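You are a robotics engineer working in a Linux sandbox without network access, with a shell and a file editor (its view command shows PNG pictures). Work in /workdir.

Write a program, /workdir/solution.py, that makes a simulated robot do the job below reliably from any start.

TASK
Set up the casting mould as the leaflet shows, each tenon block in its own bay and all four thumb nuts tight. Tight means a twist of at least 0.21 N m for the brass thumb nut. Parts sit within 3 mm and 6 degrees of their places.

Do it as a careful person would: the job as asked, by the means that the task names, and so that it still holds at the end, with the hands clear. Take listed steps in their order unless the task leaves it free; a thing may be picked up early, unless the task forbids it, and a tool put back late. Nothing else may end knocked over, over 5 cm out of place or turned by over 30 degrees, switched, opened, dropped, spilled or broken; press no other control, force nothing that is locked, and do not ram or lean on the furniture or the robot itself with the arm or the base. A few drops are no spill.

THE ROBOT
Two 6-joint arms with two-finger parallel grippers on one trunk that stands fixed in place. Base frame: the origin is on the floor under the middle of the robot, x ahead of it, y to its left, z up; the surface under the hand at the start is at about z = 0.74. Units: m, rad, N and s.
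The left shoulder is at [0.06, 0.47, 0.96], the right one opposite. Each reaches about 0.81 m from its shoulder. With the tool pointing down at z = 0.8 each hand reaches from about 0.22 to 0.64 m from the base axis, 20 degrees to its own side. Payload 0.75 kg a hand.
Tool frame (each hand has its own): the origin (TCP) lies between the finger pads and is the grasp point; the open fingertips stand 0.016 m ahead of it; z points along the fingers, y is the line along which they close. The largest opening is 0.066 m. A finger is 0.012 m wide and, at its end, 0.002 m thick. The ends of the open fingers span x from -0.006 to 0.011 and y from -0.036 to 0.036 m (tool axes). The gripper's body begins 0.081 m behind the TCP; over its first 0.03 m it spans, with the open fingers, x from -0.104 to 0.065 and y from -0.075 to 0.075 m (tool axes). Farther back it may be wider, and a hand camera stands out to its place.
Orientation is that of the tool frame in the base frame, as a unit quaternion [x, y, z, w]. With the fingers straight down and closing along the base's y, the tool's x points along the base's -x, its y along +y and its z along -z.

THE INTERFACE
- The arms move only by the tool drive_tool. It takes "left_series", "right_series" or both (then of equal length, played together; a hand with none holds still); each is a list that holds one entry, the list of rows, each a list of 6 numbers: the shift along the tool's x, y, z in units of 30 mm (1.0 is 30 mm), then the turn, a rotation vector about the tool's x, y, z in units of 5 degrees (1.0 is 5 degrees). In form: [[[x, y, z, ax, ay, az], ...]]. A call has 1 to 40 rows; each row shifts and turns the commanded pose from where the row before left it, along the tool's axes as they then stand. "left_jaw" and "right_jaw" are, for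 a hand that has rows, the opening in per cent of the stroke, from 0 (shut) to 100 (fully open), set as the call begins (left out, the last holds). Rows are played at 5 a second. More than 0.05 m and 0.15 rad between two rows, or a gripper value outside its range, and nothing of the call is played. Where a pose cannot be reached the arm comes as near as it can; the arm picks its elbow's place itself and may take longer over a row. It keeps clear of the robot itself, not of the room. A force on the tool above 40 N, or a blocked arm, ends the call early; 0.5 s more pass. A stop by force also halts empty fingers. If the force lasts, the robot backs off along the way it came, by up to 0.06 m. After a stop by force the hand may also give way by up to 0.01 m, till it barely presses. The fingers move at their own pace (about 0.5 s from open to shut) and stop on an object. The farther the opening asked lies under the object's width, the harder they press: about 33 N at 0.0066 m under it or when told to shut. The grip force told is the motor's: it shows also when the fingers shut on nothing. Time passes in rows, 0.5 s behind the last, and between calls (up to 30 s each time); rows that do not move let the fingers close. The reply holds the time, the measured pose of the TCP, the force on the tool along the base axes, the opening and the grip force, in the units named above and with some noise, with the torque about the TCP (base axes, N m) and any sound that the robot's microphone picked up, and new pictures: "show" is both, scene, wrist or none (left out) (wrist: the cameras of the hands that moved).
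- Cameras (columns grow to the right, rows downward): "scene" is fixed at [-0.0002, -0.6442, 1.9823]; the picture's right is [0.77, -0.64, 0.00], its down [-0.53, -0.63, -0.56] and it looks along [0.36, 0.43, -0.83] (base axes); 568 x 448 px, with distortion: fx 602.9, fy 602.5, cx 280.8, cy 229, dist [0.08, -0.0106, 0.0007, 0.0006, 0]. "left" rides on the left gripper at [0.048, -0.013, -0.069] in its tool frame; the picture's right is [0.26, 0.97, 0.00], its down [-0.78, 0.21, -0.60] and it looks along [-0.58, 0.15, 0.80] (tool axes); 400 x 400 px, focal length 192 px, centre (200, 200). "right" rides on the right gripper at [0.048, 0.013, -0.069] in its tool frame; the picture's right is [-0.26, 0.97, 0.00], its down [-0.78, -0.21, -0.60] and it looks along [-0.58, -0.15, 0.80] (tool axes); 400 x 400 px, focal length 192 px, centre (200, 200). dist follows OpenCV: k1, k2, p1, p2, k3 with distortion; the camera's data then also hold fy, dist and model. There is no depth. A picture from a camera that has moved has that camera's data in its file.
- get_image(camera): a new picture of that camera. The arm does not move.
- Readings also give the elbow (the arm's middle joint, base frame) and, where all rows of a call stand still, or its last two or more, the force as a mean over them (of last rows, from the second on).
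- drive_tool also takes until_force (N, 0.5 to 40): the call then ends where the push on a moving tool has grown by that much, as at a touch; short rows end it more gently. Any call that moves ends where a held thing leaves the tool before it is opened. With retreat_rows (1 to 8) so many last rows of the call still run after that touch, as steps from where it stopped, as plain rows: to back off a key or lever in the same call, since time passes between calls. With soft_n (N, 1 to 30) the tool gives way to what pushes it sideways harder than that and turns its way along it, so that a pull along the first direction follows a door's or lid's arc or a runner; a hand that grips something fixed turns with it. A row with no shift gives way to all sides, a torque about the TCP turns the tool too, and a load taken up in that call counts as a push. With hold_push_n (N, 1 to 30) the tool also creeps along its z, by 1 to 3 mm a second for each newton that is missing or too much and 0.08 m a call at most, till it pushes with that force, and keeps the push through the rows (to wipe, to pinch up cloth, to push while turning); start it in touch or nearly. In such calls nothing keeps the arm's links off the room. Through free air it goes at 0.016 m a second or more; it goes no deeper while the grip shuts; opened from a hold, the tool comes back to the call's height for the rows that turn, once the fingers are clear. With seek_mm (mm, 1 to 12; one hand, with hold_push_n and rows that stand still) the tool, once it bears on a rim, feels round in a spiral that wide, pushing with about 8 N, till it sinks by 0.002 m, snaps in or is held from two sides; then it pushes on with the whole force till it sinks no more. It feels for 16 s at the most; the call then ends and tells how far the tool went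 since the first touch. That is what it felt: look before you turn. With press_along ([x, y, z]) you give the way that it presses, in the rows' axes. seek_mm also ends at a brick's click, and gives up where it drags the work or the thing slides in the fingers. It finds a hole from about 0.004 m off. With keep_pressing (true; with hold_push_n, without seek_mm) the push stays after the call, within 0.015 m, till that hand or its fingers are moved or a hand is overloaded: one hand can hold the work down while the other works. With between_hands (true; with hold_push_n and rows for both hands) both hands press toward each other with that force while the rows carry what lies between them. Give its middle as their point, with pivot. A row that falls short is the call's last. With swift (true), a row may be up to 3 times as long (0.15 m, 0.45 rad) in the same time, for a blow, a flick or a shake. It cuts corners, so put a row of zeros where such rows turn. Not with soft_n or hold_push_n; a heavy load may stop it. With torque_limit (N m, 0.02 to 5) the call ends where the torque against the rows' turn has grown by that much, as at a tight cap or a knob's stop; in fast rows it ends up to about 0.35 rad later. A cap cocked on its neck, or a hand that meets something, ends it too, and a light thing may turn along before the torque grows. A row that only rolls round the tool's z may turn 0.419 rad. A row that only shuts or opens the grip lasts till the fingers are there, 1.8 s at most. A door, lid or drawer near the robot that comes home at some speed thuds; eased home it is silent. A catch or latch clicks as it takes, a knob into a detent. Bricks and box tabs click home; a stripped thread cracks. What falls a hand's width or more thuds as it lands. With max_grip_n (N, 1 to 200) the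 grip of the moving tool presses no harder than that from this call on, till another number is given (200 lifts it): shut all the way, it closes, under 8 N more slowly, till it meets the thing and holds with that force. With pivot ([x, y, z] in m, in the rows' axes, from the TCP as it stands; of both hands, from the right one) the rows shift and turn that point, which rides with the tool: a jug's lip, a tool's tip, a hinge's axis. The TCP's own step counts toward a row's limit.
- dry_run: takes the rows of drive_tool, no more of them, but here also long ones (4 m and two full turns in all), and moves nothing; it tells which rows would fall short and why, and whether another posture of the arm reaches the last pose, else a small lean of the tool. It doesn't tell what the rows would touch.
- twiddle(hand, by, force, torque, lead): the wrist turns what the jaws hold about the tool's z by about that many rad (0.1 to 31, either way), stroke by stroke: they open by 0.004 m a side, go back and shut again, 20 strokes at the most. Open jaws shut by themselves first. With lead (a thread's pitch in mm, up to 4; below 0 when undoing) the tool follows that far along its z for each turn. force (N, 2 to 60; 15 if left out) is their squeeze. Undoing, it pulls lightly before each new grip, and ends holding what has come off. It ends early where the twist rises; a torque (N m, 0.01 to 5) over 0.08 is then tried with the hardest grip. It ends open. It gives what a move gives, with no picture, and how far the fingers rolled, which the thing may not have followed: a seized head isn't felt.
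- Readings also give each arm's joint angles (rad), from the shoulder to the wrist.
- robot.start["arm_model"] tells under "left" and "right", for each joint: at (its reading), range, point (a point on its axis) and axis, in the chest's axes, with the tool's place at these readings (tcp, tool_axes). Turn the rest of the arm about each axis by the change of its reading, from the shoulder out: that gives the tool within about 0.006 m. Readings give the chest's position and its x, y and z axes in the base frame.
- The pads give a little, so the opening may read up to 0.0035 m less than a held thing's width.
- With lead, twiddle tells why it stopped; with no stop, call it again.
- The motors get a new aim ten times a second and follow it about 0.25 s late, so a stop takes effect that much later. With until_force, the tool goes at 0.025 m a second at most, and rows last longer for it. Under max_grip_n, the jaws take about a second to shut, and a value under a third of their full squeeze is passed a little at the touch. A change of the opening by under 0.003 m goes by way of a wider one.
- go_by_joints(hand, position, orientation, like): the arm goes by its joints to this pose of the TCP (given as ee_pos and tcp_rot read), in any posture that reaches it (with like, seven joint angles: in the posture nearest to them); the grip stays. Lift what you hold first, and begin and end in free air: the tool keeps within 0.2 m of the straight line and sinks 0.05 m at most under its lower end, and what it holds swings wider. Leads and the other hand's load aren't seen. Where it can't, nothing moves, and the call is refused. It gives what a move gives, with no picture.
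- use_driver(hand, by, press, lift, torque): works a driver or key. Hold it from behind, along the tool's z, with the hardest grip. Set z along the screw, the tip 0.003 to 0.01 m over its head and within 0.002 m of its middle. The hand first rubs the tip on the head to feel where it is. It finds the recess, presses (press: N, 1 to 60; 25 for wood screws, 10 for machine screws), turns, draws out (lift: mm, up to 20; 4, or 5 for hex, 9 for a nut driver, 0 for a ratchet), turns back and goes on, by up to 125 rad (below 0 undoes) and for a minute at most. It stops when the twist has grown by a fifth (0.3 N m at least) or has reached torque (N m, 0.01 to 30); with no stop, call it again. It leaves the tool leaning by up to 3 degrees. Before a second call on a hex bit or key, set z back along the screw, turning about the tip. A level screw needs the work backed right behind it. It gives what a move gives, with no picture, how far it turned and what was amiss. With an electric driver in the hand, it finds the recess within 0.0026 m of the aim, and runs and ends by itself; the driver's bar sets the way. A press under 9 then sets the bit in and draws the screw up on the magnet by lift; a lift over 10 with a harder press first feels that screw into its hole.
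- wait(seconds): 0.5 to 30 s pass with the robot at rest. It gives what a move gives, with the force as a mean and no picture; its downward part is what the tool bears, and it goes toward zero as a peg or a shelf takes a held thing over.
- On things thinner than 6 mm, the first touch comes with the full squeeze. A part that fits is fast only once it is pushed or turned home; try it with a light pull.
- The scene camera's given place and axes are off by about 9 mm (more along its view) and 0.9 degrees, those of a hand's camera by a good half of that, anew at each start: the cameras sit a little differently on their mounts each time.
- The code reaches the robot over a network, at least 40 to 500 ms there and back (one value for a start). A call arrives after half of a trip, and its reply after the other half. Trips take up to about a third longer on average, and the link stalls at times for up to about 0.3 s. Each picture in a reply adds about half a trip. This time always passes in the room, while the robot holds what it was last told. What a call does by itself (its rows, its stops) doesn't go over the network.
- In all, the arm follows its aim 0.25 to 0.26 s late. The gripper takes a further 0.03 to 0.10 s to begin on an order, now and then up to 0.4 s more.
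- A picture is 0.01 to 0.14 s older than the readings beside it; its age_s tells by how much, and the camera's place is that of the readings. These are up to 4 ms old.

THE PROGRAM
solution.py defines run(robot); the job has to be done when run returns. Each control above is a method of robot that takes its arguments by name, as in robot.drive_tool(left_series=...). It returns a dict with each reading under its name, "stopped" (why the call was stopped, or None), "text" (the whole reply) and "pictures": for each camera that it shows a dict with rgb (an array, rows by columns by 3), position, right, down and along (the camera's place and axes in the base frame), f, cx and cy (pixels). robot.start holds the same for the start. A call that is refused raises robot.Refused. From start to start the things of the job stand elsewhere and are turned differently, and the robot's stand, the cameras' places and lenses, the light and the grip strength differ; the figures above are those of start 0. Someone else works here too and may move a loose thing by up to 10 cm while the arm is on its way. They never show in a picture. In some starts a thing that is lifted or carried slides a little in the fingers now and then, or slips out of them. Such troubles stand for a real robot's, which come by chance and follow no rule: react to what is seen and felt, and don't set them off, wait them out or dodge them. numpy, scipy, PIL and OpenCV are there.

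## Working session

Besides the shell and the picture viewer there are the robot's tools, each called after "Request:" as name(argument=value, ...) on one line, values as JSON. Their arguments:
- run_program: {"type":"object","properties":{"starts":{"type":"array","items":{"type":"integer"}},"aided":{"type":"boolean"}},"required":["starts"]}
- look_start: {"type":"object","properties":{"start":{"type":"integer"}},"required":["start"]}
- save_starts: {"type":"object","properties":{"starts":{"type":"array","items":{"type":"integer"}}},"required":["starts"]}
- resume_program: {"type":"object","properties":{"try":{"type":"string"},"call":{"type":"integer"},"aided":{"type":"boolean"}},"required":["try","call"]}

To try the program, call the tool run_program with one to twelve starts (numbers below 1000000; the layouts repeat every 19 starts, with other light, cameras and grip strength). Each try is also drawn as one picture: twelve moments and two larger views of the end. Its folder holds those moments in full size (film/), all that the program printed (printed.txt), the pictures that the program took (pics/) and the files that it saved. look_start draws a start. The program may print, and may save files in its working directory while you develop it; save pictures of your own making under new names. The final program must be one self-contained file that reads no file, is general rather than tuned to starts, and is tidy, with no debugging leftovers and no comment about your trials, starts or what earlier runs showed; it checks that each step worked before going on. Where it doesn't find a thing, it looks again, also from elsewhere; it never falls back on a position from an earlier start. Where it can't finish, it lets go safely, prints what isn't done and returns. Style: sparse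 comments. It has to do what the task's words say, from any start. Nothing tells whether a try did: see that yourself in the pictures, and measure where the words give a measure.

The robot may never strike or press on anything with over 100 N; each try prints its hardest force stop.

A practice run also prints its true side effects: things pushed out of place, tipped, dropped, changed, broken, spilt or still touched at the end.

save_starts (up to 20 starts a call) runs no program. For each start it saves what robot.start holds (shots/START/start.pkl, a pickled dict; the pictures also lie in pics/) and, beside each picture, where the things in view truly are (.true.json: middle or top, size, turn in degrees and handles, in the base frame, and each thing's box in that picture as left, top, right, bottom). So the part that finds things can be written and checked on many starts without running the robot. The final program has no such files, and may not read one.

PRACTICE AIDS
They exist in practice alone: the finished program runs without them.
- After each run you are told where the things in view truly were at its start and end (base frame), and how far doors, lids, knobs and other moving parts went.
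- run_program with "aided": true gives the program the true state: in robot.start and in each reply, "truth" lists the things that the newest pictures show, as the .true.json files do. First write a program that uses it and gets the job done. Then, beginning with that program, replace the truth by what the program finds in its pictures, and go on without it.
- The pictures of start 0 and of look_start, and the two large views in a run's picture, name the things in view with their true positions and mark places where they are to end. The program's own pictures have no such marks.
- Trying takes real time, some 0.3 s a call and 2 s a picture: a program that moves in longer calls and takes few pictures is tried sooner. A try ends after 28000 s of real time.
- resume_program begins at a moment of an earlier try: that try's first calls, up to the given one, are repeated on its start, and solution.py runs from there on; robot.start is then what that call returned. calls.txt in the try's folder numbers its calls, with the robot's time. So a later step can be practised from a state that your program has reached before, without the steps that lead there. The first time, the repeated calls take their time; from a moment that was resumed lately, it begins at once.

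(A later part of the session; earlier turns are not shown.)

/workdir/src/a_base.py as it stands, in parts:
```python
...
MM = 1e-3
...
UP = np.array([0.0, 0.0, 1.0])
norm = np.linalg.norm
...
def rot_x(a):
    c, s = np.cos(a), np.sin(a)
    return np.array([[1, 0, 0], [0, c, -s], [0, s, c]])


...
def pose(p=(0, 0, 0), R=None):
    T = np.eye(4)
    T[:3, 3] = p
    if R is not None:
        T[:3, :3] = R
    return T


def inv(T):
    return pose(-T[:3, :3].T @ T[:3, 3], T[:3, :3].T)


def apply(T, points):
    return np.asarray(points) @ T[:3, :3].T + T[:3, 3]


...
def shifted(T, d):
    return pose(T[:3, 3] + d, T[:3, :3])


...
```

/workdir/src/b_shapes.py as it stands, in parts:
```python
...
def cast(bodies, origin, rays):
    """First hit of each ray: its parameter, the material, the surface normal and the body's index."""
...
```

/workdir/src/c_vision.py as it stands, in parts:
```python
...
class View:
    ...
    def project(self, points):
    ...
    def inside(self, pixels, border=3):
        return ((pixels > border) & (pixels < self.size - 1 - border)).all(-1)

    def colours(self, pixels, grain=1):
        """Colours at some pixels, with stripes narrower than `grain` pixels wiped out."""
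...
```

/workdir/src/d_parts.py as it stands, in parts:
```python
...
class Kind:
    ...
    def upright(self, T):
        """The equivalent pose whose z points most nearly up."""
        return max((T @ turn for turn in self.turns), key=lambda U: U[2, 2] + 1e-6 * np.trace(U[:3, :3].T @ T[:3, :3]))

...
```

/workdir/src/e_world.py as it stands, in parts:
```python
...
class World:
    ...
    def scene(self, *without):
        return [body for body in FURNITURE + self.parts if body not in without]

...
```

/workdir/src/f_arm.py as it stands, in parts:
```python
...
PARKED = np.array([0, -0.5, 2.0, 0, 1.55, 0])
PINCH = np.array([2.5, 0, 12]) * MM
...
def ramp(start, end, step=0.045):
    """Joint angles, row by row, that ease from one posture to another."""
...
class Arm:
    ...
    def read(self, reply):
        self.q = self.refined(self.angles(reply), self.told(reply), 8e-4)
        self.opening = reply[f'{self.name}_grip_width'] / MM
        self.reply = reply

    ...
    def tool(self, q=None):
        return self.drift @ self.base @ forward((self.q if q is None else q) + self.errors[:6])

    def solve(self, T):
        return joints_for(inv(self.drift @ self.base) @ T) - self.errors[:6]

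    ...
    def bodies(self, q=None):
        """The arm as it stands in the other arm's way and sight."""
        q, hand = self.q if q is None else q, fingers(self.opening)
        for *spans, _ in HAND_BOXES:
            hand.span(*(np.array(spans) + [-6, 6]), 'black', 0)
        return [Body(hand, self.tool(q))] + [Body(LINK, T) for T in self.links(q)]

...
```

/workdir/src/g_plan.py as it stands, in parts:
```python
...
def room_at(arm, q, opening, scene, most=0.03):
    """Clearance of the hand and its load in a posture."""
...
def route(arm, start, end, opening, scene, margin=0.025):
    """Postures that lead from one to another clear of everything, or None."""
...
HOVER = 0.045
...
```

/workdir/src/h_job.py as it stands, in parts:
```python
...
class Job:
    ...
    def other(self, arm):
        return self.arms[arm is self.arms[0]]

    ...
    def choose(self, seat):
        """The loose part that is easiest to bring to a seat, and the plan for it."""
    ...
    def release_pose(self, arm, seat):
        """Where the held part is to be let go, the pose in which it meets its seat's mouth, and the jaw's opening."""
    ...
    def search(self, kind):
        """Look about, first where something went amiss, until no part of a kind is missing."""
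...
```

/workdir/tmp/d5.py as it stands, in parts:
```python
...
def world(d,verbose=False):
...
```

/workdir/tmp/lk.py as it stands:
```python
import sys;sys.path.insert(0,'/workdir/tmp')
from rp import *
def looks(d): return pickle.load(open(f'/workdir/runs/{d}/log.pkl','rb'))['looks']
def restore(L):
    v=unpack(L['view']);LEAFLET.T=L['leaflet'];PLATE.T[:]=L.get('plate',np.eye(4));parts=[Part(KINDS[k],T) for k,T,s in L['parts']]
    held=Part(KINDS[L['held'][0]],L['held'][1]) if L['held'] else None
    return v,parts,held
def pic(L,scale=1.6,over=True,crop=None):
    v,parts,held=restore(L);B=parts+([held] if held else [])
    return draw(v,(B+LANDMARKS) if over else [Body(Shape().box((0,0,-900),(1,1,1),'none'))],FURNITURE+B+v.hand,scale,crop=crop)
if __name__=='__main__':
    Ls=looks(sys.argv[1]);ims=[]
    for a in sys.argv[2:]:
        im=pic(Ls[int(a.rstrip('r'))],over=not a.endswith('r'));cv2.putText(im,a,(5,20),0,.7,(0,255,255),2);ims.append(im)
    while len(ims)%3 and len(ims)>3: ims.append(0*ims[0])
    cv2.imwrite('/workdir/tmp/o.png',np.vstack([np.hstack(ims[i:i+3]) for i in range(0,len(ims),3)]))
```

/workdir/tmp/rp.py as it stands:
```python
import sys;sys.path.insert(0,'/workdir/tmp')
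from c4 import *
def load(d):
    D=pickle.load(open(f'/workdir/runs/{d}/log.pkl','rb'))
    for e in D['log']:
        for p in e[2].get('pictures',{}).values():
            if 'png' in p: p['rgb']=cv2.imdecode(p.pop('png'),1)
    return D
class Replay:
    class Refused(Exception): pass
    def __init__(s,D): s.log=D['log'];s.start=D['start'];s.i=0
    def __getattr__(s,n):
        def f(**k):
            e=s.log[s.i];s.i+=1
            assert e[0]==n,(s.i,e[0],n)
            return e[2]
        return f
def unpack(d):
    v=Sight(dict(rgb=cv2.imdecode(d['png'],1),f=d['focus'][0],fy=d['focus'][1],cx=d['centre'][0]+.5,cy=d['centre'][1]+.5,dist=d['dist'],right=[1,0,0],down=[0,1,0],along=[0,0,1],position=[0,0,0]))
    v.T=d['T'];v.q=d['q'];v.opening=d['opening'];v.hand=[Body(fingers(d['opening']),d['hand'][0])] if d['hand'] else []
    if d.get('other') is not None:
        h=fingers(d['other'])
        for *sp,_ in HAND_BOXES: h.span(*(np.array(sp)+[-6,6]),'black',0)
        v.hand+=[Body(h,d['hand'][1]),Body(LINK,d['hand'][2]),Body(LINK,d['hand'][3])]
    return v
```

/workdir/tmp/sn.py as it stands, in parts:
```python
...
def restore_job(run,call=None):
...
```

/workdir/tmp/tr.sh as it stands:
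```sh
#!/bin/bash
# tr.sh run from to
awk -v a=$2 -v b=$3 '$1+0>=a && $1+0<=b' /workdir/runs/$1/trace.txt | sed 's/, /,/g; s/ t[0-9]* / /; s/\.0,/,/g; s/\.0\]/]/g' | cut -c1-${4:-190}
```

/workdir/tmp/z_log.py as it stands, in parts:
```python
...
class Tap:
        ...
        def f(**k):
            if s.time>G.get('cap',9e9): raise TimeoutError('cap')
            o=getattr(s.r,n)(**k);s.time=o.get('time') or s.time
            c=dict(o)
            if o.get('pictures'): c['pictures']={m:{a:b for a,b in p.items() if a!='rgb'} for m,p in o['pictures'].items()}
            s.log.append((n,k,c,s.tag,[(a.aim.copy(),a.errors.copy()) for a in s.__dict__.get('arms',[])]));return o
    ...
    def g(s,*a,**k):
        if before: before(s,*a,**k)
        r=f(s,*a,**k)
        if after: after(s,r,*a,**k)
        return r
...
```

```bash
cd /workdir; cat tmp/sn.py; tmp/tr.sh 027_start27 46 64 170; tmp/tr.sh 027_start21 63 82 170;  tmp/tr.sh 027_start24 83 99 170
```

```text
import sys;sys.path.insert(0,'/workdir/tmp')
from rp import *
def restore_job(run,call=None):
    S=pickle.load(open(f'/workdir/runs/{run}/snaps.pkl','rb'));S=pickle.loads(S[call or max(S)])
    class R: start={**S['start'],'pictures':S['cams']}
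    job=Job(R);PLATE.T[:]=S.get('plate',np.eye(4));LEAFLET.T,ROOM.T=S['leaflet'],S['room']
    def up(d):
        p=Part(KINDS[d['kind']],d['T']);p.__dict__.update({k:v for k,v in d.items() if k!='kind'});return p
    job.world.parts=P=[up(d) for d in S['parts']]
    for s,(d,k) in zip(job.seats,S['seats']):
        if k is not None: s.place=d['place'];s.part=P[k];P[k].seat=s
    for a,d in zip(job.arms,S['arms']): a.__dict__.update(d);a.held=d['held'] and up(d['held'])
    return job
46 SNAP blue tenon block at (46,47) mm on the plate
46 plan blue tenon block [-226,41,4] tilt90 left c1.2 lean40 [-0,-0,0] direct
49  look#3 cam [0.47] dr [1] pl [3.3,-0.7,0.3]
49  confirm True fit0.58 [0.8,-1,0.4][-0,0,-0.2]
51  land [3.4,1.1]
55  look#4 cam [0] dr [0] pl [3.3,-0.7,0.3] held[0.64,0.64,0.65][1.03,1.03,1.04] [1.1,-1,-1.5][-0.2,0.3,-0.3] at [-228.6,43.7,45.7] w43.8
55  taken [2.8,-1,-1.5][-0.2,0.4,-0.3]
55 insert blue tenon block at (46,47) mm on the plate
55 TROUBLE no clear way for the left arm
55 recover
56  look#5 cam [0] dr [0] pl [3.3,-0.7,0.3] held[0.65,0.64,0.65][1.04,1.03,1.05] [0,0,0][-0,-0,0] at [-229,43.8,46.4] w43.8
56 put down
58  look#6 cam [0.5] dr [0.3] pl [3.3,-0.7,0.3] held[0.56,0.56,0.58][1.03,1.03,1.05] [0,-0,-0][-0.1,-0.3,-0] at [-223.7,289.9,29] w43.8
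60  land [3.4,0.5]
64 SNAP blue tenon block at (46,47) mm on the plate
64 plan blue tenon block [-224,290,4] tilt90 left c1.2 lean40 [0,-0,-0] direct
63 SNAP blue tenon block at (46,47) mm on the plate
63 plan blue tenon block [-185,121,4] tilt90 left c1.5 lean40 [-0,0,-0] direct
65  look#7 cam [0.5] dr [0.4] pl [0,-0,-0]
65  confirm True fit0.63 [1.6,0.7,0.2][0,-0,1.7]
67  land [3.8,0.9]
72  look#8 cam [0.51] dr [0.1] pl [0,-0,-0] held[0.6,0.6,0.6][0.98,0.99,0.99] [-0.9,0.2,-0.5][0.1,-0.1,-0.3] at [-184.4,125.4,47.7] w44.1
72  taken [0.1,0.2,0.7][0.1,0,-0.3]
72 insert blue tenon block at (46,47) mm on the plate
72 TROUBLE no clear way for the left arm
72 recover
74  look#9 cam [0.52] dr [0.2] pl [0,-0,-0] held[0.61,0.61,0.61][0.78,0.78,0.79] [-0,0,-0][-0,-0,0] at [-184.4,128.4,70] w44.1
74 put down
76  look#10 cam [0.53] dr [0.1] pl [0,-0,-0] held[0.61,0.61,0.61][1.06,1.06,1.07] [0,0,-0][-0,0.1,0] at [-185.7,123.4,27.8] w44.1
78  land [5.2,2.5]
82 SNAP blue tenon block at (46,47) mm on the plate
82 plan blue tenon block [-185,119,4] tilt90 left c1.5 lean40 [0,0,-0] direct
83 SNAP green tenon block at (0,47) mm on the plate
83 plan green tenon block [-224,-39,4] tilt0 left c0.1 lean0 [-0,0,0] direct
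86  look#11 cam [0.53] dr [0.5] pl [0.2,-0.7,-0]
86  confirm True fit0.44 [1.6,-0.1,0.1][-0.4,-89.9,0]
86 plan green tenon block [-222,-39,4] tilt90 left c3.7 lean0 [0,0,0] stop
88  look#12 cam [0.52] dr [0.3] pl [0.2,-0.7,-0]
88  confirm True fit0.44 [-0.2,-0,0.1][-0.2,90,0.6]
88 plan green tenon block [-222,-39,4] tilt0 left c0.1 lean0 [-0,-0,0] direct
90  look#13 cam [0.52] dr [0.3] pl [0.4,-0.5,0]
90  confirm True fit0.44 [0.1,0.1,0.1][0.5,-89.9,-0.4]
90 plan green tenon block [-222,-39,4] tilt90 left c3.7 lean0 [-0,0,-0] stop
92  look#14 cam [0.53] dr [0.3] pl [0.4,-0.5,0]
92  confirm True fit0.43 [-0.2,-0,0][-1,89.9,0.8]
92 plan green tenon block [-222,-39,4] tilt0 left c0.1 lean0 [0,-0,0] direct
94  look#15 cam [0.53] dr [0.3] pl [0.4,-0.7,0]
94  confirm True fit0.43 [0.2,-0,0][1,-89.9,-0.8]
94 TROUBLE the green tenon block is not where it seemed to be
94 recover
96  look#16 cam [0.64] dr [0.2] pl [-0.3,0.2,0.1]
99  look#17 cam [0.59] dr [0.2] pl [-0.3,-0,-0]
99 SNAP green tenon block at (0,47) mm on the plate
99 plan green tenon block [-222,-39,4] tilt90 left c3.7 lean0 [-0,0,-0] stop
```

```bash
cd /workdir/tmp; cat > d6.py <<'EOF'
from sn import *
np.set_printoptions(suppress=True,linewidth=200,precision=2)
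for run,c in (('027_start27',46),('027_start21',63)):
    job=restore_job(run,c);seat=job.seats[0];plan,part=job.choose(seat);arm=plan.arm
    arm.q=arm.wanted=arm.solve(shifted(plan.tool,HOVER*UP));job.world.parts.remove(part);arm.held=part;arm.width=arm.opening=plan.width;arm.grip=inv(plan.tool)@part.T
    goal,mouth,_=job.release_pose(arm,seat);end=arm.solve(shifted(mouth,0.022*UP)@inv(arm.grip))
    print(arm.q,end);sc=job.world.scene()
    print([room_at(arm,q,44,sc)*1e3 for q in (arm.q,end)])
    print([(round(room_at(arm,q,44,sc)*1e3),(arm.tool(q)[:3,3]*1e3).round().tolist()) for q in ramp(arm.q,end,0.04)])
    print(route(arm,arm.q,end,44,sc+job.other(arm).bodies()),route(arm,arm.q,end,44,sc),route(arm,arm.q,PARKED,44,sc),route(arm,PARKED,end,44,sc))
EOF
export OPENBLAS_NUM_THREADS=1; python3 d6.py; python3 lk.py 027_start24 11r 12r 13r
```

```text
[-0.84  0.54  1.89 -0.97  0.77 -1.03] [-0.93  0.86  1.29  1.21  0.73 -1.67]
[30.0, np.float64(18.635756520957287)]
[(29, [-219.0, 52.0, 51.0]), (16, [-211.0, 59.0, 41.0]), (4, [-202.0, 66.0, 31.0]), (-5, [-190.0, 72.0, 23.0]), (-5, [-175.0, 78.0, 16.0]), (-12, [-159.0, 83.0, 11.0]), (-16, [-142.0, 87.0, 7.0]), (-19, [-122.0, 89.0, 6.0]), (-19, [-102.0, 91.0, 6.0]), (-16, [-82.0, 90.0, 8.0]), (-12, [-61.0, 88.0, 12.0]), (-11, [-40.0, 84.0, 19.0]), (-11, [-20.0, 79.0, 27.0]), (-11, [-0.0, 72.0, 37.0]), (-3, [18.0, 63.0, 49.0]), (12, [34.0, 52.0, 62.0]), (19, [42.0, 46.0, 70.0])]
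None None [array([ 0.  , -0.5 ,  2.  ,  0.  ,  1.55,  0.  ])] [array([-0.93,  0.86,  1.29,  1.21,  0.73, -1.67])]
[-0.93  0.6   1.73  0.26  1.43  0.44] [-0.71  0.63  1.73  1.35  0.54 -1.98]
[np.float64(11.646417902192917), np.float64(18.635756520960125)]
[(11, [-179.0, 111.0, 55.0]), (17, [-165.0, 112.0, 54.0]), (12, [-151.0, 111.0, 52.0]), (4, [-138.0, 111.0, 51.0]), (6, [-125.0, 110.0, 51.0]), (1, [-112.0, 108.0, 51.0]), (-2, [-99.0, 107.0, 51.0]), (-5, [-87.0, 105.0, 51.0]), (-4, [-75.0, 103.0, 52.0]), (-4, [-64.0, 100.0, 53.0]), (-6, [-53.0, 97.0, 54.0]), (-8, [-42.0, 94.0, 55.0]), (-6, [-32.0, 91.0, 57.0]), (-4, [-23.0, 87.0, 58.0]), (-2, [-14.0, 84.0, 60.0]), (1, [-5.0, 80.0, 61.0]), (4, [2.0, 75.0, 63.0]), (5, [10.0, 71.0, 64.0]), (3, [16.0, 67.0, 66.0]), (2, [22.0, 62.0, 67.0]), (8, [28.0, 58.0, 68.0]), (13, [32.0, 54.0, 69.0]), (17, [37.0, 49.0, 69.0]), (19, [38.0, 47.0, 70.0])]
None None [array([ 0.  , -0.5 ,  2.  ,  0.  ,  1.55,  0.  ])] [array([-0.71,  0.63,  1.73,  1.35,  0.54, -1.98])]
```

View /workdir/tmp/o.png

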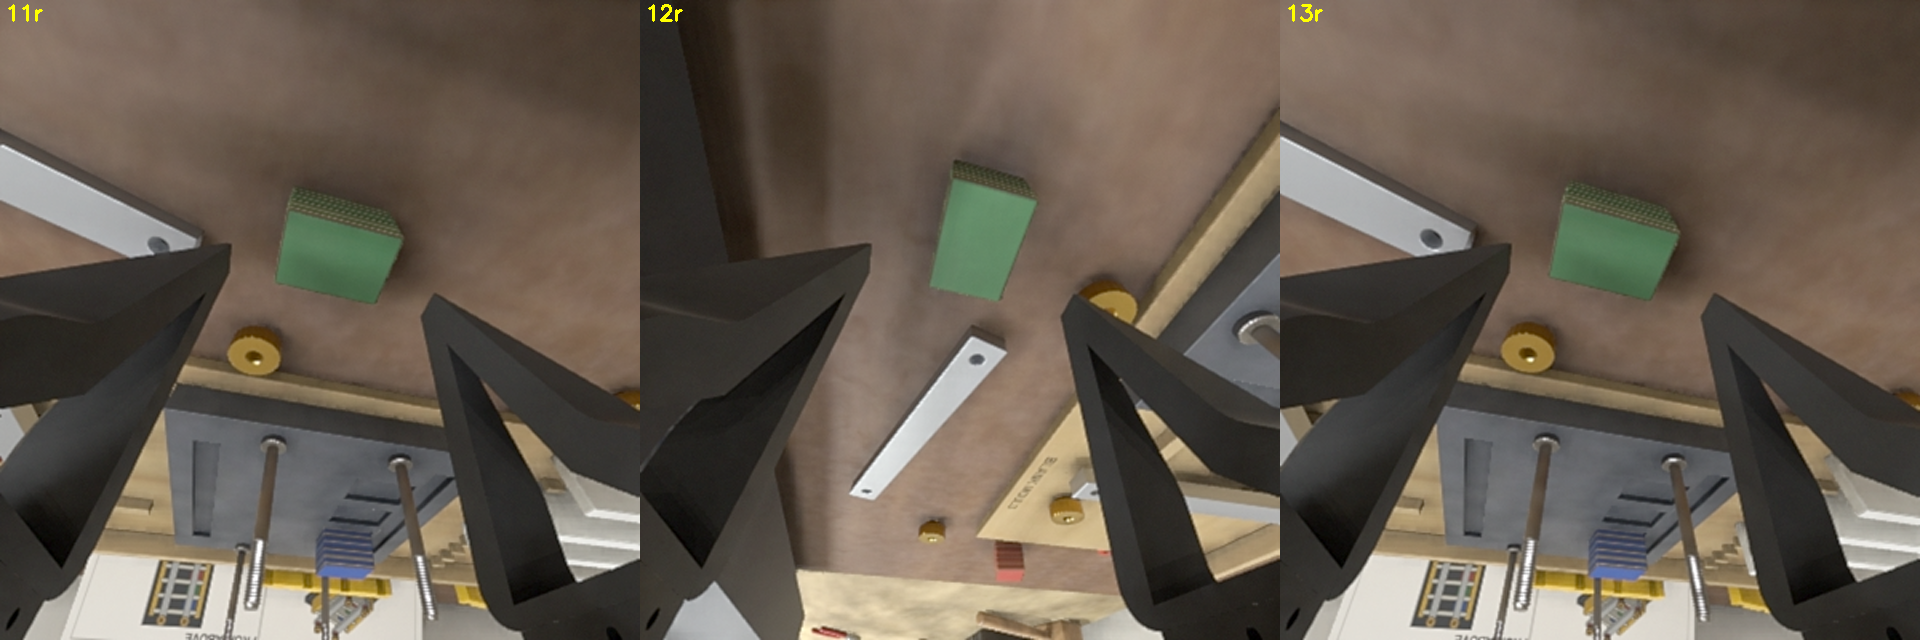

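```bash
cd /workdir/tmp; cat > st.py <<'EOF'
from lk import *
from scipy.ndimage import gaussian_filter1d as gf
def prof(T,view):
    grid=np.dstack([*np.meshgrid(np.linspace(-15,15,9),np.linspace(-11,11,33),indexing='ij'),np.full((9,33),16)])
    points=apply(T,grid*MM);to,px=points.reshape(-1,3)-view.T[:3,3],view.project(points)
    if view.inside(px).all() and norm(px[4,0]-px[4,-1])>12 and (cast(view.hand,view.T[:3,3],to)[0]>1).all():
        p=np.median(np.log(view.colours(px)+12).mean(2),0);t=np.arange(33)
        return (p-np.polyval(np.polyfit(t,p,1),t)).std(),(p-np.polyval(np.polyfit(t,p,4),t)).std(),norm(px[4,0]-px[4,-1])
for s in range(20,32):
    Ls=looks(f'027_start{s}');out=[]
    for n,L in enumerate(Ls[:24]):
        v,parts,held=restore(L)
        for p,(k,T,seated) in zip(parts,L['parts']):
            if p.kind in BLOCKS and not seated and abs(p.T[2,0])<.7 and norm(p.T[:3,3]-v.T[:3,3])<.2:
                top=max((p.kind.upright(p.T@pose(R=rot_x(a))) for a in (0,np.pi/2)),key=lambda f:f[2,2]);r=prof(top,v)
                if r: out.append('%s%d:%.0f/%.0f'%(p.kind.name[0],n,r[0]*1e3,r[1]*1e3))
    print(s,' '.join(out))
EOF
export OPENBLAS_NUM_THREADS=1; python3 st.py; cd ..; grep -A60 "SNAP tighten thumb nut at (96, 42)" runs/027_start26/trace.txt | grep -E "turn|gap|NUT" | head -40 | cut -c1-130
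```

```text
20 b0:11/5 b3:26/5 b7:52/9 g8:3/3 g12:5/4 r13:9/3 r17:40/26
21 b0:7/5 b3:132/124 b7:135/130 b11:140/132 b15:138/131 b19:143/133
22 b0:6/4 b3:4/3 b7:31/8 g8:4/3 g12:3/2 r13:3/2 r17:3/2
23 b0:3/3 b3:11/3 b7:33/7 g8:27/5 g11:10/3 g20:20/3 r21:17/7
24 b0:4/3 g0:4/3 g1:5/3 b3:6/4 b7:30/4 g8:9/3 g11:47/7 g12:7/3 g13:48/5 g14:10/2 g15:48/5 g18:7/3 g19:48/4 g20:11/2 g21:45/5 g22:13/2
25 b0:7/3 b3:7/4 b7:13/3 g8:9/4 g9:30/25 g12:7/3 g16:39/5 r17:18/4 r20:19/4
26 b0:7/3 r2:9/3 b3:5/2 r10:5/3 b10:22/5 r11:5/2 b14:34/9 g15:12/8 g18:4/3 g22:19/5 r23:5/3
27 b0:156/153 b3:133/123 b7:136/134 b11:130/129 b15:139/133 b19:136/131
28 b0:12/4 b3:16/6 b7:9/8 g8:6/3 g11:12/5 g17:10/3 r18:8/4 r21:4/4
29 b0:8/5 b4:7/5 g5:6/4 g8:7/4 g12:37/6 r13:4/4 r16:6/4 r20:10/5
30 b0:11/5 r0:4/3 g3:4/1 b3:7/4 g4:58/15 b7:4/4 g8:9/2
31 b0:6/4 b3:6/3 b7:32/5 g8:27/5 g11:5/2 g15:8/3 r16:9/3 r19:9/3 r23:8/4
932 t1927 NUT L /48 arc60
935 t1936   gap 0.36 [0.0, -0.3]
941 t1948   turn 5 42 tw0.06 Mz0.03 F[-18, 10, 2] w41.8 g0 end [2.6, 2.1, 0.8] back [-0.2, -1.8, 2.1]
943 t1952   turn 5 42 tw0.10 Mz0.07 F[-18, 9, 3] w41.8 g0 end [2.8, 3.0, -0.8] back [-0.3, 0.7, 2.2]
944 t1952   gap 0.82 [-0.0, -0.6]
946 t1957   turn 5 0 tw0.12 Mz0.08 F[-26, 16, 7] w28.4 g20 end [-0.1, -1.9, 1.7] back [-0.8, -1.4, 0.9]
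947 t1957   gap 0.58 [-0.0, -0.4]
949 t1962   turn 5 0 tw0.13 Mz0.10 F[-16, 8, 3] w28.5 g20 end [-0.0, -2.4, 1.8] back [-0.3, 0.3, 1.2]
950 t1962   gap 0.48 [-0.0, -0.3]
952 t1967   turn 5 0 tw0.01 Mz-0.01 F[-11, 6, 4] w28.7 g19 end [1.2, -2.7, 1.2] back [0.4, -0.7, -0.2]
953 t1967   gap 0.48 [-0.0, 0.1]
955 t1972   turn 5 0 tw0.08 Mz0.05 F[-12, 6, 0] w28.4 g20 end [-0.1, -1.8, 0.7] back [0.7, 0.5, 0.6]
956 t1972   gap 0.33 [-0.1, 0.3]
958 t1976   turn 5 0 tw0.08 Mz0.06 F[-12, 6, 1] w28.4 g20 end [0.3, -1.6, 1.1] back [-0.7, 1.2, -0.3]
959 t1976   gap 0.17 [-0.1, 0.4]
961 t1981   turn 5 0 tw0.04 Mz0.01 F[-21, 12, 5] w28.3 g20 end [0.4, -1.3, 0.6] back [-0.7, -0.5, 0.5]
962 t1981   gap 0.17 [-0.1, 0.7]
964 t1986   turn 5 0 tw0.09 Mz0.06 F[-15, 8, 2] w28.9 g20 end [-0.0, -0.9, 1.3] back [-0.2, -0.3, -0.6]
965 t1986   gap -0.02 [-0.0, 0.4]
967 t1990   turn 5 0 tw0.12 Mz0.09 F[-15, 8, 1] w28.2 g19 end [1.2, -2.1, -0.3] back [-0.1, 0.7, 0.1]
968 t1990   gap -0.14 [-0.0, 0.4]
970 t1995   turn 5 0 tw0.08 Mz0.05 F[-17, 10, 2] w28.6 g20 end [1.7, -2.1, 1.5] back [0.2, 0.3, 0.0]
971 t1995   gap -0.23 [-0.1, 0.8]
973 t2000   turn 5 0 tw0.09 Mz0.06 F[-16, 9, 3] w28.7 g19 end [1.8, -2.1, 0.7] back [0.1, -0.2, -0.0]
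974 t2000   gap -0.25 [-0.1, 0.6]
976 t2004   turn 5 0 tw0.13 Mz0.11 F[-15, 9, 3] w28.6 g20 end [1.7, -2.1, -0.1] back [0.5, -0.9, -1.0]
977 t2004   gap -0.32 [-0.0, 0.6]
979 t2009   turn 5 0 tw0.05 Mz0.02 F[-15, 8, 2] w28.5 g20 end [-0.3, -0.9, -0.2] back [0.7, 0.8, -0.0]
980 t2009   gap -0.56 [-0.0, 0.5]
982 t2014   turn 5 0 tw0.20 Mz0.17 F[-13, 6, 2] w28.6 g20 end [-0.3, -0.5, 1.5] back [0.4, -0.3, 0.4]
983 t2014   gap -0.58 [-0.0, 0.6]
985 t2018   turn 5 0 tw0.07 Mz0.05 F[-10, 5, 2] w29.2 g20 end [0.0, -1.0, 0.3] back [-0.3, 0.0, 0.5]
986 t2018   gap -0.48 [-0.0, 0.5]
988 t2023   turn 5 0 tw0.16 Mz0.13 F[-17, 8, 2] w29.1 g20 end [0.8, -1.2, 0.7] back [-1.0, -1.0, -0.7]
989 t2023   gap -0.51 [-0.0, 0.4]
991 t2027   turn 5 0 tw0.12 Mz0.10 F[-3, 0, 2] w29.3 g20 end [0.5, -1.5, -0.5] back [0.4, -0.3, 0.6]
992 t2027   gap -0.54 [0.0, 0.3]
994 t2032   turn 5 0 tw0.12 Mz0.09 F[-18, 10, 4] w29.3 g20 end [1.5, -1.9, 0.7] back [0.8, 0.7, -0.5]
995 t2032   gap -0.49 [0.0, 0.3]
997 t2036   turn 5 0 tw0.22 Mz0.18 F[-19, 10, 3] w29.4 g20 end [0.6, -0.8, -0.1] back [0.6, -0.2, -0.4]
```

```bash
cd /workdir; cat > tmp/tw.py <<'EOF'
import sys,re
import numpy as np
for d in sys.argv[1:]:
    print('==',d);cur=None
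    def out():
        if cur and cur['T']: print(cur['n'],'g%.0f w%.1f'%(np.median(cur['g']),np.median(cur['w'])),'idle',cur['I'],'tw',' '.join('%.0f'%(100*t) for t in cur['T']),'| gap',' '.join('%.1f'%g for g in cur['G'][::2]))
    for l in open(f'/workdir/runs/{d}/trace.txt'):
        if 'SNAP' in l:
            out();cur=dict(n=re.search(r'\((.*)\)',l)[1],T=[],I=[],G=[],g=[],w=[]) if 'tighten' in l else None
        elif cur is None: continue
        elif ' NUT ' in l and 'arc' in l: cur['n']+=l.strip().split('NUT')[1]
        elif '  gap' in l: cur['G'].append(float(l.split('gap')[1].split()[0]))
        elif '  turn' in l:
            m=re.search(r'turn \d+ (\d+) tw(\S+) .* w(\S+) g(\d+)',l)
            if m[1]=='0': cur['T'].append(float(m[2]));cur['w'].append(float(m[3]));cur['g'].append(float(m[4]))
            else: cur['I'].append(float(m[2]))
    out()
EOF
python3 tmp/tw.py 027_start{22,25,26} 026*; python3 - <<'EOF'
import pickle,numpy as np
for s in range(20,32):
    D=pickle.load(open(f'/workdir/tmp/ser{s}.pkl','rb'))
    print(s,[np.percentile([x[5] for x in S if x[5]>5] or [0],[50,90]).round().tolist() for S in D.values()],end='; ')
EOF
```

```text
== 027_start22
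96, 42 L /44 arc105 g31 w29.0 idle [-0.06, -0.02] tw -2 1 -2 -0 1 17 28 16 12 20 23 14 18 24 17 19 17 25 16 24 17 20 20 | gap 0.9 0.6 0.6 0.3 0.1 0.0 0.2 0.1 0.1 0.2 0.2 0.3
-96, -42 R /0 arc180 g31 w28.9 idle [-0.02, 0.01] tw -0 2 2 1 -1 0 6 2 7 8 13 14 21 36 15 16 24 28 | gap 0.4 0.6 0.4 0.1 -0.2 -0.5 -0.7 -1.0 -1.2 -1.1
96, -42 R /48 arc90 g31 w28.8 idle [0.04, 0.07] tw 12 14 26 29 46 53 | gap 0.3 0.7 0.3 0.4
-96, 42 L /0 arc180 g31 w28.4 idle [0.05, 0.0] tw 18 16 17 19 23 29 33 42 | gap -0.1 0.2 0.1 -0.1 -0.4
96, 42 L /44 arc105 g31 w29.1 idle [-0.02, -0.04] tw 20 25 23 29 25 21 23 23 24 23 27 23 | gap -0.4 -0.2 -0.1 -0.1 -0.1 -0.1 -0.1
-96, -42 R /0 arc180 g31 w29.1 idle [0.03, 0.03] tw 26 34 34 | gap -1.4 -1.2
96, -42 R /48 arc90 g31 w28.4 idle [0.03, 0.05] tw 47 50 | gap -0.3 0.3
-96, 42 L /0 arc180 g31 w28.4 idle [0.02, 0.01] tw 19 45 37 | gap -1.2 -0.4
== 027_start25
96, 42 L /36 arc105 g31 w28.8 idle [-0.02, -0.06] tw 3 -3 -5 -1 -1 -2 -3 18 27 37 | gap 0.1 0.3 0.1 -0.1 -0.4 -0.4
-96, -42 L /0 arc180 g31 w28.8 idle [0.04, -0.03] tw 9 1 3 6 4 3 1 8 9 -1 8 4 41 24 29 27 | gap -0.0 0.8 0.6 0.3 0.1 -0.3 -0.7 -0.7 -0.9
96, -42 L /48 arc68 g31 w28.7 idle [-0.06, -0.03] tw 1 -5 -5 1 -2 -2 5 5 26 28 | gap 0.3 0.3 0.0 -0.2 -0.4 -0.8
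-96, 42 L /0 arc180 g31 w28.8 idle [-0.04, 0.03] tw 6 3 10 13 12 23 21 18 24 29 33 | gap 0.1 0.9 0.7 0.3 0.1 -0.1
96, 42 L /48 arc120 g31 w28.8 idle [-0.06, -0.01] tw 32 27 | gap -0.7 -0.4
-96, -42 L /0 arc180 g31 w28.9 idle [-0.01, 0.02] tw 33 41 | gap -1.6 -0.8
96, -42 L /44 arc75 g31 w28.7 idle [-0.05, -0.03] tw 32 18 37 | gap -0.8 -0.6 -0.4
== 027_start26
96, 42 L /48 arc60 g20 w28.8 idle [0.06, 0.1] tw 12 13 1 8 8 4 9 12 8 9 13 5 20 7 16 12 12 22 18 19 21 26 19 17 | gap 0.4 0.6 0.5 0.2 -0.0 -0.2 -0.3 -0.6 -0.5 -0.5 -0.5 -0.4 -0.4
== 026*
20 [[26.0, 26.0], [26.0, 26.0]]; 21 [[33.0, 33.0], [33.0, 33.0]]; 22 [[31.0, 31.0], [31.0, 31.0]]; 23 [[33.0, 33.0], [33.0, 33.0]]; 24 [[33.0, 33.0], [33.0, 34.0]]; 25 [[31.0, 31.0], [31.0, 31.0]]; 26 [[20.0, 20.0], [20.0, 20.0]]; 27 [[33.0, 33.0], [33.0, 33.0]]; 28 [[33.0, 33.0], [33.0, 33.0]]; 29 [[33.0, 33.0], [33.0, 33.0]]; 30 [[24.0, 24.0], [24.0, 24.0]]; 31 [[29.0, 29.0], [29.0, 29.0]]; Traceback (most recent call last):
  File "/workdir/tmp/tw.py", line 7, in <module>
    for l in open(f'/workdir/runs/{d}/trace.txt'):
             ~~~~^^^^^^^^^^^^^^^^^^^^^^^^^^^^^^^^
FileNotFoundError: [Errno 2] No such file or directory: '/workdir/runs/026*/trace.txt'
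```

```bash
cd /workdir; tmp/tr.sh 027_start28 585 615 175 | tail -14; tmp/tr.sh 027_start23 610 632 175 | head -16; tmp/tr.sh 027_start29 437 485 150 | grep -v "  sunk" | head -30; grep -h "held thing" runs/027_start25/calls.txt runs/027_start25/trace.txt | cut -c1-200
```

```text
598   peck 2 [-0.9,1.6,-7.6][-0.2,-0.3,0.2]
600  look#182 cam [0.58,0.56] dr [0.2,0.2] pl [-1.8,0.8,0.5] held[0.48,0.48,0.48][0.48,0.48,0.48] [0.1,-0,-0][0.1,0.4,-0.1] at [94.3,44.4,99.6] w28.4
600   sunk [8.4,8.4,8.4,8.4]
600   in [8.4,8.4,8.4,8.4]
605  look#184 cam [0.6,0.58] dr [0.4,0.1] pl [-1.8,1.1,0.6]
605  SEATED thumb nut at (96,42) mm on the plate [0.56,0.59][0.58,0.61] 
605 SNAP run thumb nut at (96,42) mm on the plate
605 NUT L /52 arc60
608  look#186 cam [0.64] dr [0.5] pl [-1.8,1.1,0.6]
608   gap 7.1 [0.2,0]
612  land [3.1,1.9,1.2,2.1]
613  look#187 cam [0.58] dr [0.7] pl [-1.8,1.1,0.6]
613   gap 7.02 [0,0.1]
615   turn 8 26 tw0.18 Mz0.05 F[-23,10,4] w28.4 g17 end [-0.1,-1.4,-1.8] back [0.1,-2.1,2.4]
610  look#181 cam [0.57,0.52] dr [0.1,0.1] pl [-1.1,0.1,0.2]
610  SEATED washer at (96,42) mm on the plate [0.46,0.49][0.81,0.86] 
610 SNAP washer at (96,-42) mm on the plate
610 plan washer [-134,-377,-1] tilt36 right c2.1 lean29 [-0,0,3] direct
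612  look#183 cam [0.74] dr [0.2] pl [-1.1,0.1,0.2]
612  confirm True fit0.63 [-0.8,0.2,0.7][-0.3,-0.8,-0.3]
614  land [5.9,0.8]
619  look#184 cam [0.72] dr [0.2] pl [-1.1,0.1,0.2] held[0.68,0.68,0.73][1.14,1.15,1.19] [-1.4,0.2,0.9][-0.1,-0.7,-0.1] at [-136.6,-378.9,40.6] w20.5
619  taken [-0.9,0.2,1][-0.1,-0.6,-0.1]
619 insert washer at (96,-42) mm on the plate
620  watch 2 [11,76,172]
622  look#185 cam [0.52,0.56] dr [0.2,0.3] pl [-1.1,0.1,0.2] held[0.61,0.65,0.65][1.03,1.07,1.07] [0.2,0.2,-1.4][-0,-3.5,-0] at [97.4,-45.2,121.7] w20.5
622   sunk [-16.9,-16.8,-17.5,-17.4]
622 TROUBLE the washer cannot be put in as it is held
622 recover
623  look#187 cam [0.53] dr [0.2] pl [-1.1,0.1,0.2] held[0.69,0.69,0.72][1.14,1.15,1.17] [-0.2,0,0.5][-0,0.4,-0.1] at [97.7,-44.9,121.2] w20.5
437 SNAP washer at (96,-42) mm on the plate
437 plan washer [-185,-119,-8] tilt0 left c1.9 lean35 [0,0,3] direct
440  look#139 cam [0.42] dr [0.5] pl [0.6,-0.2,-0.7]
440  confirm True fit0.64 [0.9,-1.3,-0.1][0,-0,-0]
442  land [2.8,1.2]
447  look#140 cam [0.44] dr [0.3] pl [0.6,-0.2,-0.7] held[0.63,0.63,0.61][0.94,0.94,0.92] [-0.6,-1.4,0.4][0.1,-0.1,-0.1] at [-186,-118.8,32.2] w20.6
447  taken [-0,-1.4,0.9][0.1,0.3,0.1]
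447 insert washer at (96,-42) mm on the plate
449  watch 2 [33,-236,231]
451  look#141 cam [0.56,0.45] dr [0.7,0.2] pl [0.9,-0.2,-0.4] held[0.52,0.52,0.51][0.65,0.63,0.62] [0.3,-0,-0.1][0,-0.2,-0] at [96.4,-40.3,126.7] w20.
454  land [3.9,1.5,1.5]
455   peck 1 [0.1,1.1,-2][-0.6,-0.7,0]
457  look#143 cam [0.58,0.46] dr [0.1,0.2] pl [1.1,-0.2,-0.4] held[0.54,0.54,0.54][0.74,0.74,0.73] [-0,-0,0][-0,0,0] at [97.6,-42.1,102.5] w20.6
460  look#145 cam [0.54,0.45] dr [0.1,0.3] pl [1,-0.1,-0.4] held[0.51,0.51,0.5][0.61,0.6,0.58] [-0.2,0.1,0.3][0,-0.1,-0] at [100.1,-38.8,112.3] w20.6
461  land [1]
462   peck 2 [0.9,0.8,-1.9][-0.6,-0.8,-0.1]
464  look#147 cam [0.59,0.45] dr [1.9,0.4] pl [1,0.1,-0.3] held[0.52,0.52,0.5][0.7,0.7,0.67] [0.2,-0,-0.3][-0,0.1,0] at [99,-43.6,102.6] w20.6
467  look#149 cam [0.55,0.45] dr [0.4,0.3] pl [0.9,-0.1,-0.4] held[0.51,0.51,0.46][0.6,0.6,0.53] [-0.2,0.1,0.3][0,-0.1,-0] at [101.4,-39.3,112.8] w20.
468  land [0.7]
469   peck 3 [1.4,2.5,-2][-0.3,-0.9,0]
471  look#151 cam [0.58,0.44] dr [0.2,0.3] pl [0.9,-0.1,-0.3] held[0.54,0.54,0.53][0.69,0.69,0.68] [0,-0,-0][-0,0.2,0] at [99.4,-39.9,102.5] w20.6
474  look#153 cam [0.54,0.44] dr [0.2,0.2] pl [0.9,-0.2,-0.4] held[0.51,0.51,0.48][0.56,0.56,0.52] [0.1,0,-0.1][0,-0.1,-0] at [103.2,-36.6,111.7] w20.
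475  land [0.5]
476   peck 0 [1.4,1.7,-1.8][-0.5,-0.7,-0.1]
478  look#155 cam [0.57,0.45] dr [0.1,0.2] pl [1,-0.1,-0.4] held[0.53,0.53,0.53][0.7,0.7,0.69] [-0.1,0,0.1][-0,0,0] at [99.3,-40.9,102.4] w20.6
481  look#157 cam [0.55,0.45] dr [0.3,0.2] pl [0.9,-0.2,-0.4] held[0.51,0.5,0.49][0.58,0.57,0.55] [0,-0,-0][0,-0.1,-0] at [102,-38,112.1] w20.6
482  land [0.7]
483   peck 1 [3.2,2.4,-2][-0.6,-1,-0]
485  look#159 cam [0.57,0.44] dr [0.2,0.2] pl [1.1,-0.3,-0.4] held[0.53,0.52,0.53][0.67,0.66,0.66] [-0,-0,-0][-0,0.2,0] at [101.1,-40.4,102.5] w20.6
1050 t2227 TROUBLE the left arm stopped in row 9 (left hand): the held thing left the tool; the com
```

```bash
cd /workdir/tmp; export OPENBLAS_NUM_THREADS=1; grep -B12 -A3 "does not show" ../runs/027_start28/trace.txt | cut -c1-150; cat > lk2.py <<'EOF'
from lk import *
ims=[];cache={}
for a in sys.argv[1:]:
    run,n=a.split(':')
    if run not in cache: cache={run:looks(run)}
    L=cache[run][int(n.rstrip('rz'))]
    im=pic(L,1.3,over='r' not in n)
    if 'z' in n:
        v,parts,held=restore(L);c=v.project((held.T[:3,3] if held else apply(L['tool'],PINCH))[None])[0];x,y=(c-50).clip(0,300).astype(int)
        im=pic(L,5.2,over='r' not in n)[int(y*5.2):int(y*5.2)+520,int(x*5.2):int(x*5.2)+520]
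    cv2.putText(im,a[-12:],(5,20),0,.7,(0,255,255),2);ims.append(cv2.resize(im,(520,520)))
while len(ims)%3 and len(ims)>3: ims.append(0*ims[0])
cv2.imwrite('/workdir/tmp/o.png',np.vstack([np.hstack(ims[i:i+3]) for i in range(0,len(ims),3)]))
EOF
python3 lk2.py 027_start29:143z 027_start29:144z 027_start29:151z 027_start28:187 027_start28:188 027_start28:189
```

```text
647 t1456   turn 8 26 tw0.33 Mz0.20 F[-24, 11, 6] w28.6 g19 end [-0.1, -0.6, 0.4] back [0.4, 0.2, -0.9]
649 t1463   turn 8 26 tw0.18 Mz0.07 F[-20, 9, 5] w28.5 g16 end [-0.3, -0.6, -0.7] back [0.2, -0.4, 0.9]
651 t1470   turn 8 26 tw0.16 Mz0.06 F[-19, 8, 6] w28.7 g17 end [-0.0, -0.6, 0.7] back [0.3, 0.3, -0.6]
652 t1470  look#190 cam [0.54] dr [0.8] pl [-1.8, 1.1, 0.6]
652 t1470   gap 3.3 [-0.1, 0.7]
654 t1477   turn 8 26 tw0.30 Mz0.19 F[-20, 8, 5] w28.6 g16 end [-0.2, -0.6, 1.1] back [0.8, -0.0, -0.0]
656 t1483   turn 8 26 tw0.20 Mz0.11 F[-17, 8, 4] w28.4 g20 end [-0.2, -0.4, 0.3] back [-0.0, -0.4, -0.5]
658 t1490   turn 8 26 tw0.21 Mz0.10 F[-21, 10, 5] w28.7 g17 end [-0.5, 0.1, 0.0] back [1.6, 0.1, 0.9]
660 t1497   turn 8 26 tw0.19 Mz0.09 F[-16, 5, 4] w28.6 g16 end [-0.7, -0.8, 0.9] back [0.1, 0.1, -0.7]
662 t1504   turn 8 26 tw0.30 Mz0.18 F[-22, 11, 5] w28.6 g16 end [-0.8, -0.3, -0.6] back [-0.3, -0.9, 0.4]
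664 t1511   turn 8 26 tw0.18 Mz0.09 F[-18, 8, 6] w28.5 g19 end [-0.6, -0.4, 0.6] back [0.1, 1.6, 0.3]
665 t1511  look#191 cam [0.53] dr [0.6] pl [-1.8, 1.1, 0.6]
665 t1511 TROUBLE the nut does not show on its stud
665 t1511 recover
669 t1518  look#192 cam [0.48] dr [0.3] pl [-2.5, 0.5, 1.5]
672 t1526  look#193 cam [0.47] dr [0.3] pl [-2.1, 3.1, 1.6]
```

View /workdir/tmp/o.png

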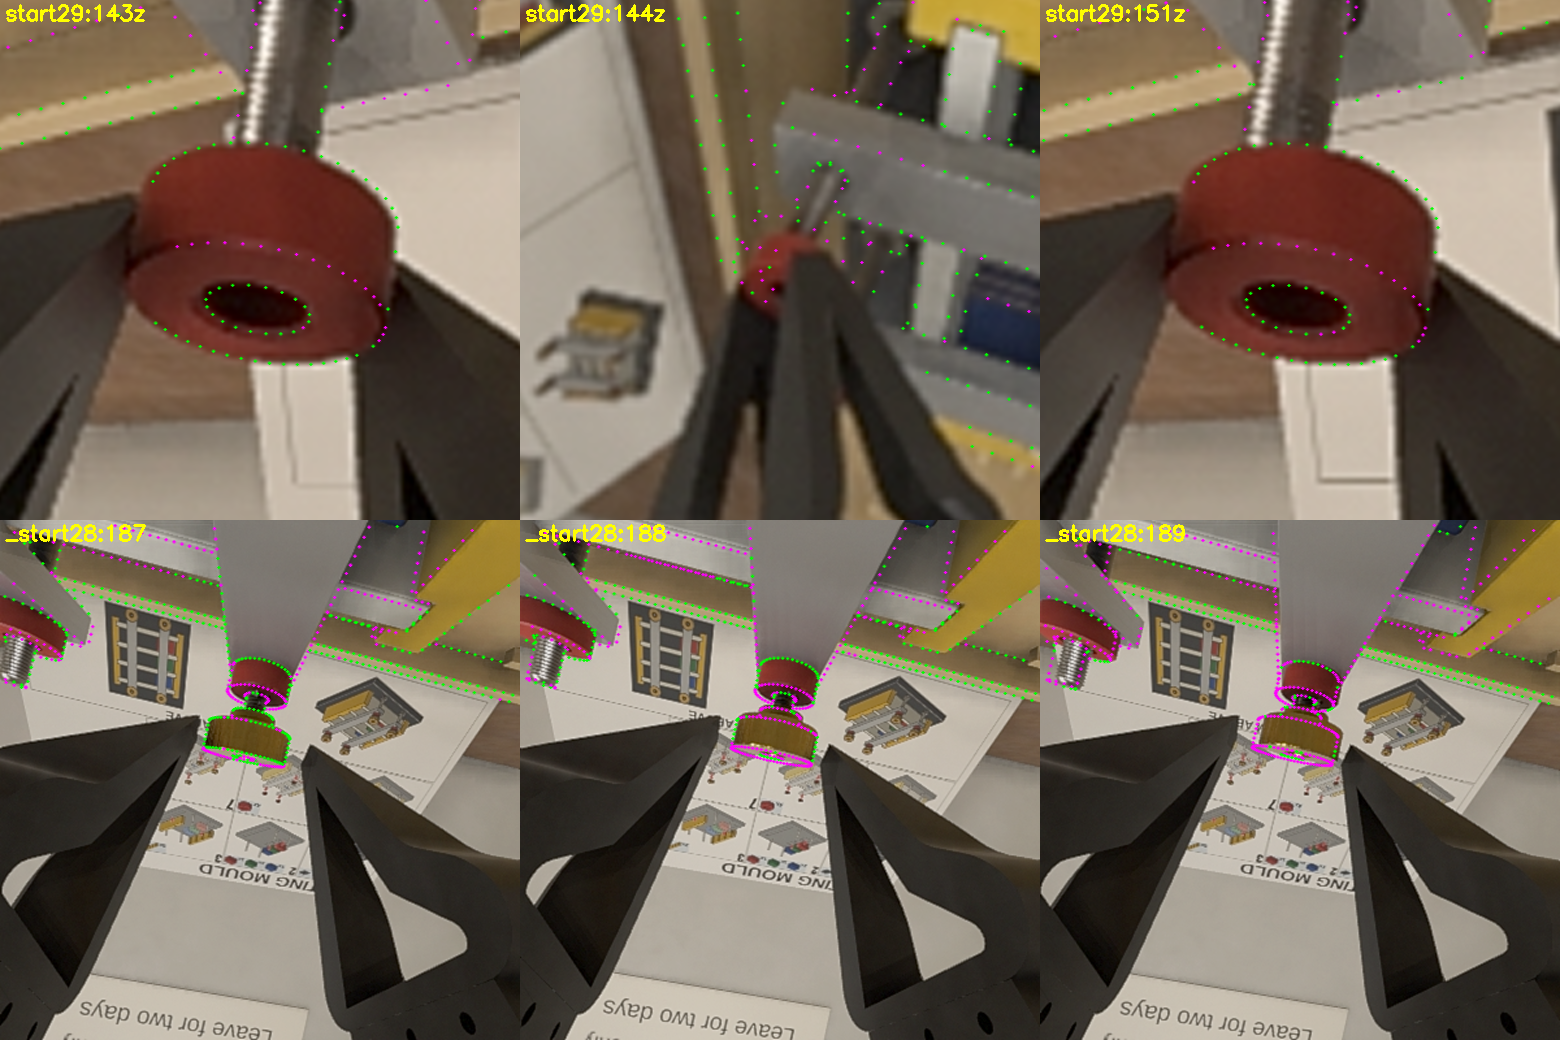

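```bash
cd /workdir; cat > tmp/pk2.py <<'EOF'
import sys,re,glob,ast
import numpy as np
pat,kind=sys.argv[1],sys.argv[2]
for f in sorted(glob.glob(f'/workdir/runs/{pat}/trace.txt')):
    seat=None;L=open(f).read().split('\n');out=''
    for i,l in enumerate(L):
        m=re.search(r' insert (.*) mm',l)
        if m:
            seat=m[1]
            if kind in seat: out+='\n  '+seat.split(' at ')[1]+arm
        m=re.search(r'plan .* (left|right) c\S+ lean(\d+)',l)
        if m: arm=m[1][0]+m[2]
        m=re.search(r'peck (\d) (\[.*?\])(\[.*\])',l)
        if m and seat and kind in seat:
            at=re.search(r'at (\[.*?\]) w',L[i+1]);pl=re.search(r'pl (\[.*?\])',L[i+1]);su=re.search(r'sunk (\[.*\])',L[i+2])
            if not(at and su): continue
            s=ast.literal_eval(su[1]);a=np.array(ast.literal_eval(at[1]));p=ast.literal_eval(pl[1]);c,sn=np.cos(p[2]/57.3),np.sin(p[2]/57.3)
            xy=np.array(ast.literal_eval(re.search(r'\(.*\)',seat)[0]));e=a[:2]-p[:2]-np.array([[c,-sn],[sn,c]])@xy
            out+=' [%.1f,%.1f|%.1f]'%(*e,np.mean(s))
    if out: print(re.search(r'start(\d+)',f)[1],out.replace('\n  ',' ;; '))
EOF
python3 tmp/pk2.py '027_*' washer;python3 tmp/pk2.py '027_*' nut; cd tmp; python3 lk2.py 027_start29:141z 027_start29:145z 027_start28:191
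```

```text
22  ;; (96, 42)l29 [-1.2,1.4|5.3] ;; (96, -42)r35 [-0.9,-0.7|4.3] ;; (-96, 42)r20 [-0.2,-0.6|7.3] ;; (-96, -42)r1 [-0.6,-0.6|8.7]
23  ;; (96, 42)l40 [-0.6,1.7|9.5] ;; (96, -42)r29
25  ;; (96, 42)l25 [-0.5,0.5|5.2] ;; (96, -42)l35 [2.8,2.9|0.7] [0.2,0.7|5.1] ;; (-96, 42)r35 [-0.0,-0.5|7.0] ;; (-96, -42)r20 [-0.2,-0.1|7.6]
26  ;; (96, 42)l35 [-0.3,1.3|0.9] [-0.9,0.8|7.7] ;; (96, -42)r50 [-0.5,-1.2|8.3] ;; (-96, 42)r30 [-0.4,-0.7|5.0] ;; (-96, -42)r20 [-0.1,-1.0|8.4]
28  ;; (96, 42)l45 [0.5,2.1|0.8] [0.1,2.8|6.5] ;; (96, -42)r45 [-0.5,-0.8|8.0] ;; (-96, 42)r30 [-0.8,-0.6|7.1] ;; (-96, -42)r19 [-0.6,-0.5|9.9]
29  ;; (96, 42)l30 [1.7,-1.6|2.9] [1.2,0.5|4.2] ;; (96, -42)l35 [0.8,0.8|2.0] [2.2,-1.2|1.9] [2.7,2.7|2.0] [2.6,1.9|2.1] [4.3,2.6|2.0] [4.1,1.3|2.2] [3.7,1.7|2.1] [2.8,2.0|2.2] [1.9,2.6|1.9] [1.1,-0.1|2.2] [2.2,-0.2|2.2] [2.6,0.3|2.0] [2.7,2.6|2.1]
22  ;; (96, 42)l30 [-0.1,0.3|2.8] [-1.2,0.8|2.3] [-0.8,0.8|4.1] ;; (96, -42)r40 [-4.0,2.8|0.5] [-3.1,3.7|0.4] [-4.3,1.2|0.5] [-2.0,3.7|0.6] [-0.9,-0.2|4.6] ;; (-96, 42)l5 [0.1,-0.2|7.8] ;; (-96, -42)l15 [0.4,3.0|0.1] [1.3,3.5|0.1] [-0.3,0.3|5.1] [0.8,2.8|0.1] [1.2,4.5|0.1] [0.4,3.3|0.2] [-0.4,0.7|1.5] [2.6,3.8|-0.1] [-0.4,0.3|4.9]
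25  ;; (96, 42)l30 [-0.3,0.4|2.7] [0.2,0.0|5.8] ;; (96, -42)l45 [0.6,0.2|8.7] ;; (-96, 42)r35 [-0.4,-0.6|3.9] ;; (-96, -42)r41 [0.3,-0.3|8.3]
26  ;; (96, 42)l45 [-1.4,-0.2|8.3] ;; (96, -42)r50 [-0.7,-0.5|2.5] [-0.3,-0.5|5.1] ;; (-96, 42)l5 [-0.3,0.1|6.9] ;; (-96, -42)r15 [-1.0,-0.5|6.5]
28  ;; (96, 42)l45 [-0.6,1.2|1.8] [0.5,0.8|8.4]
```

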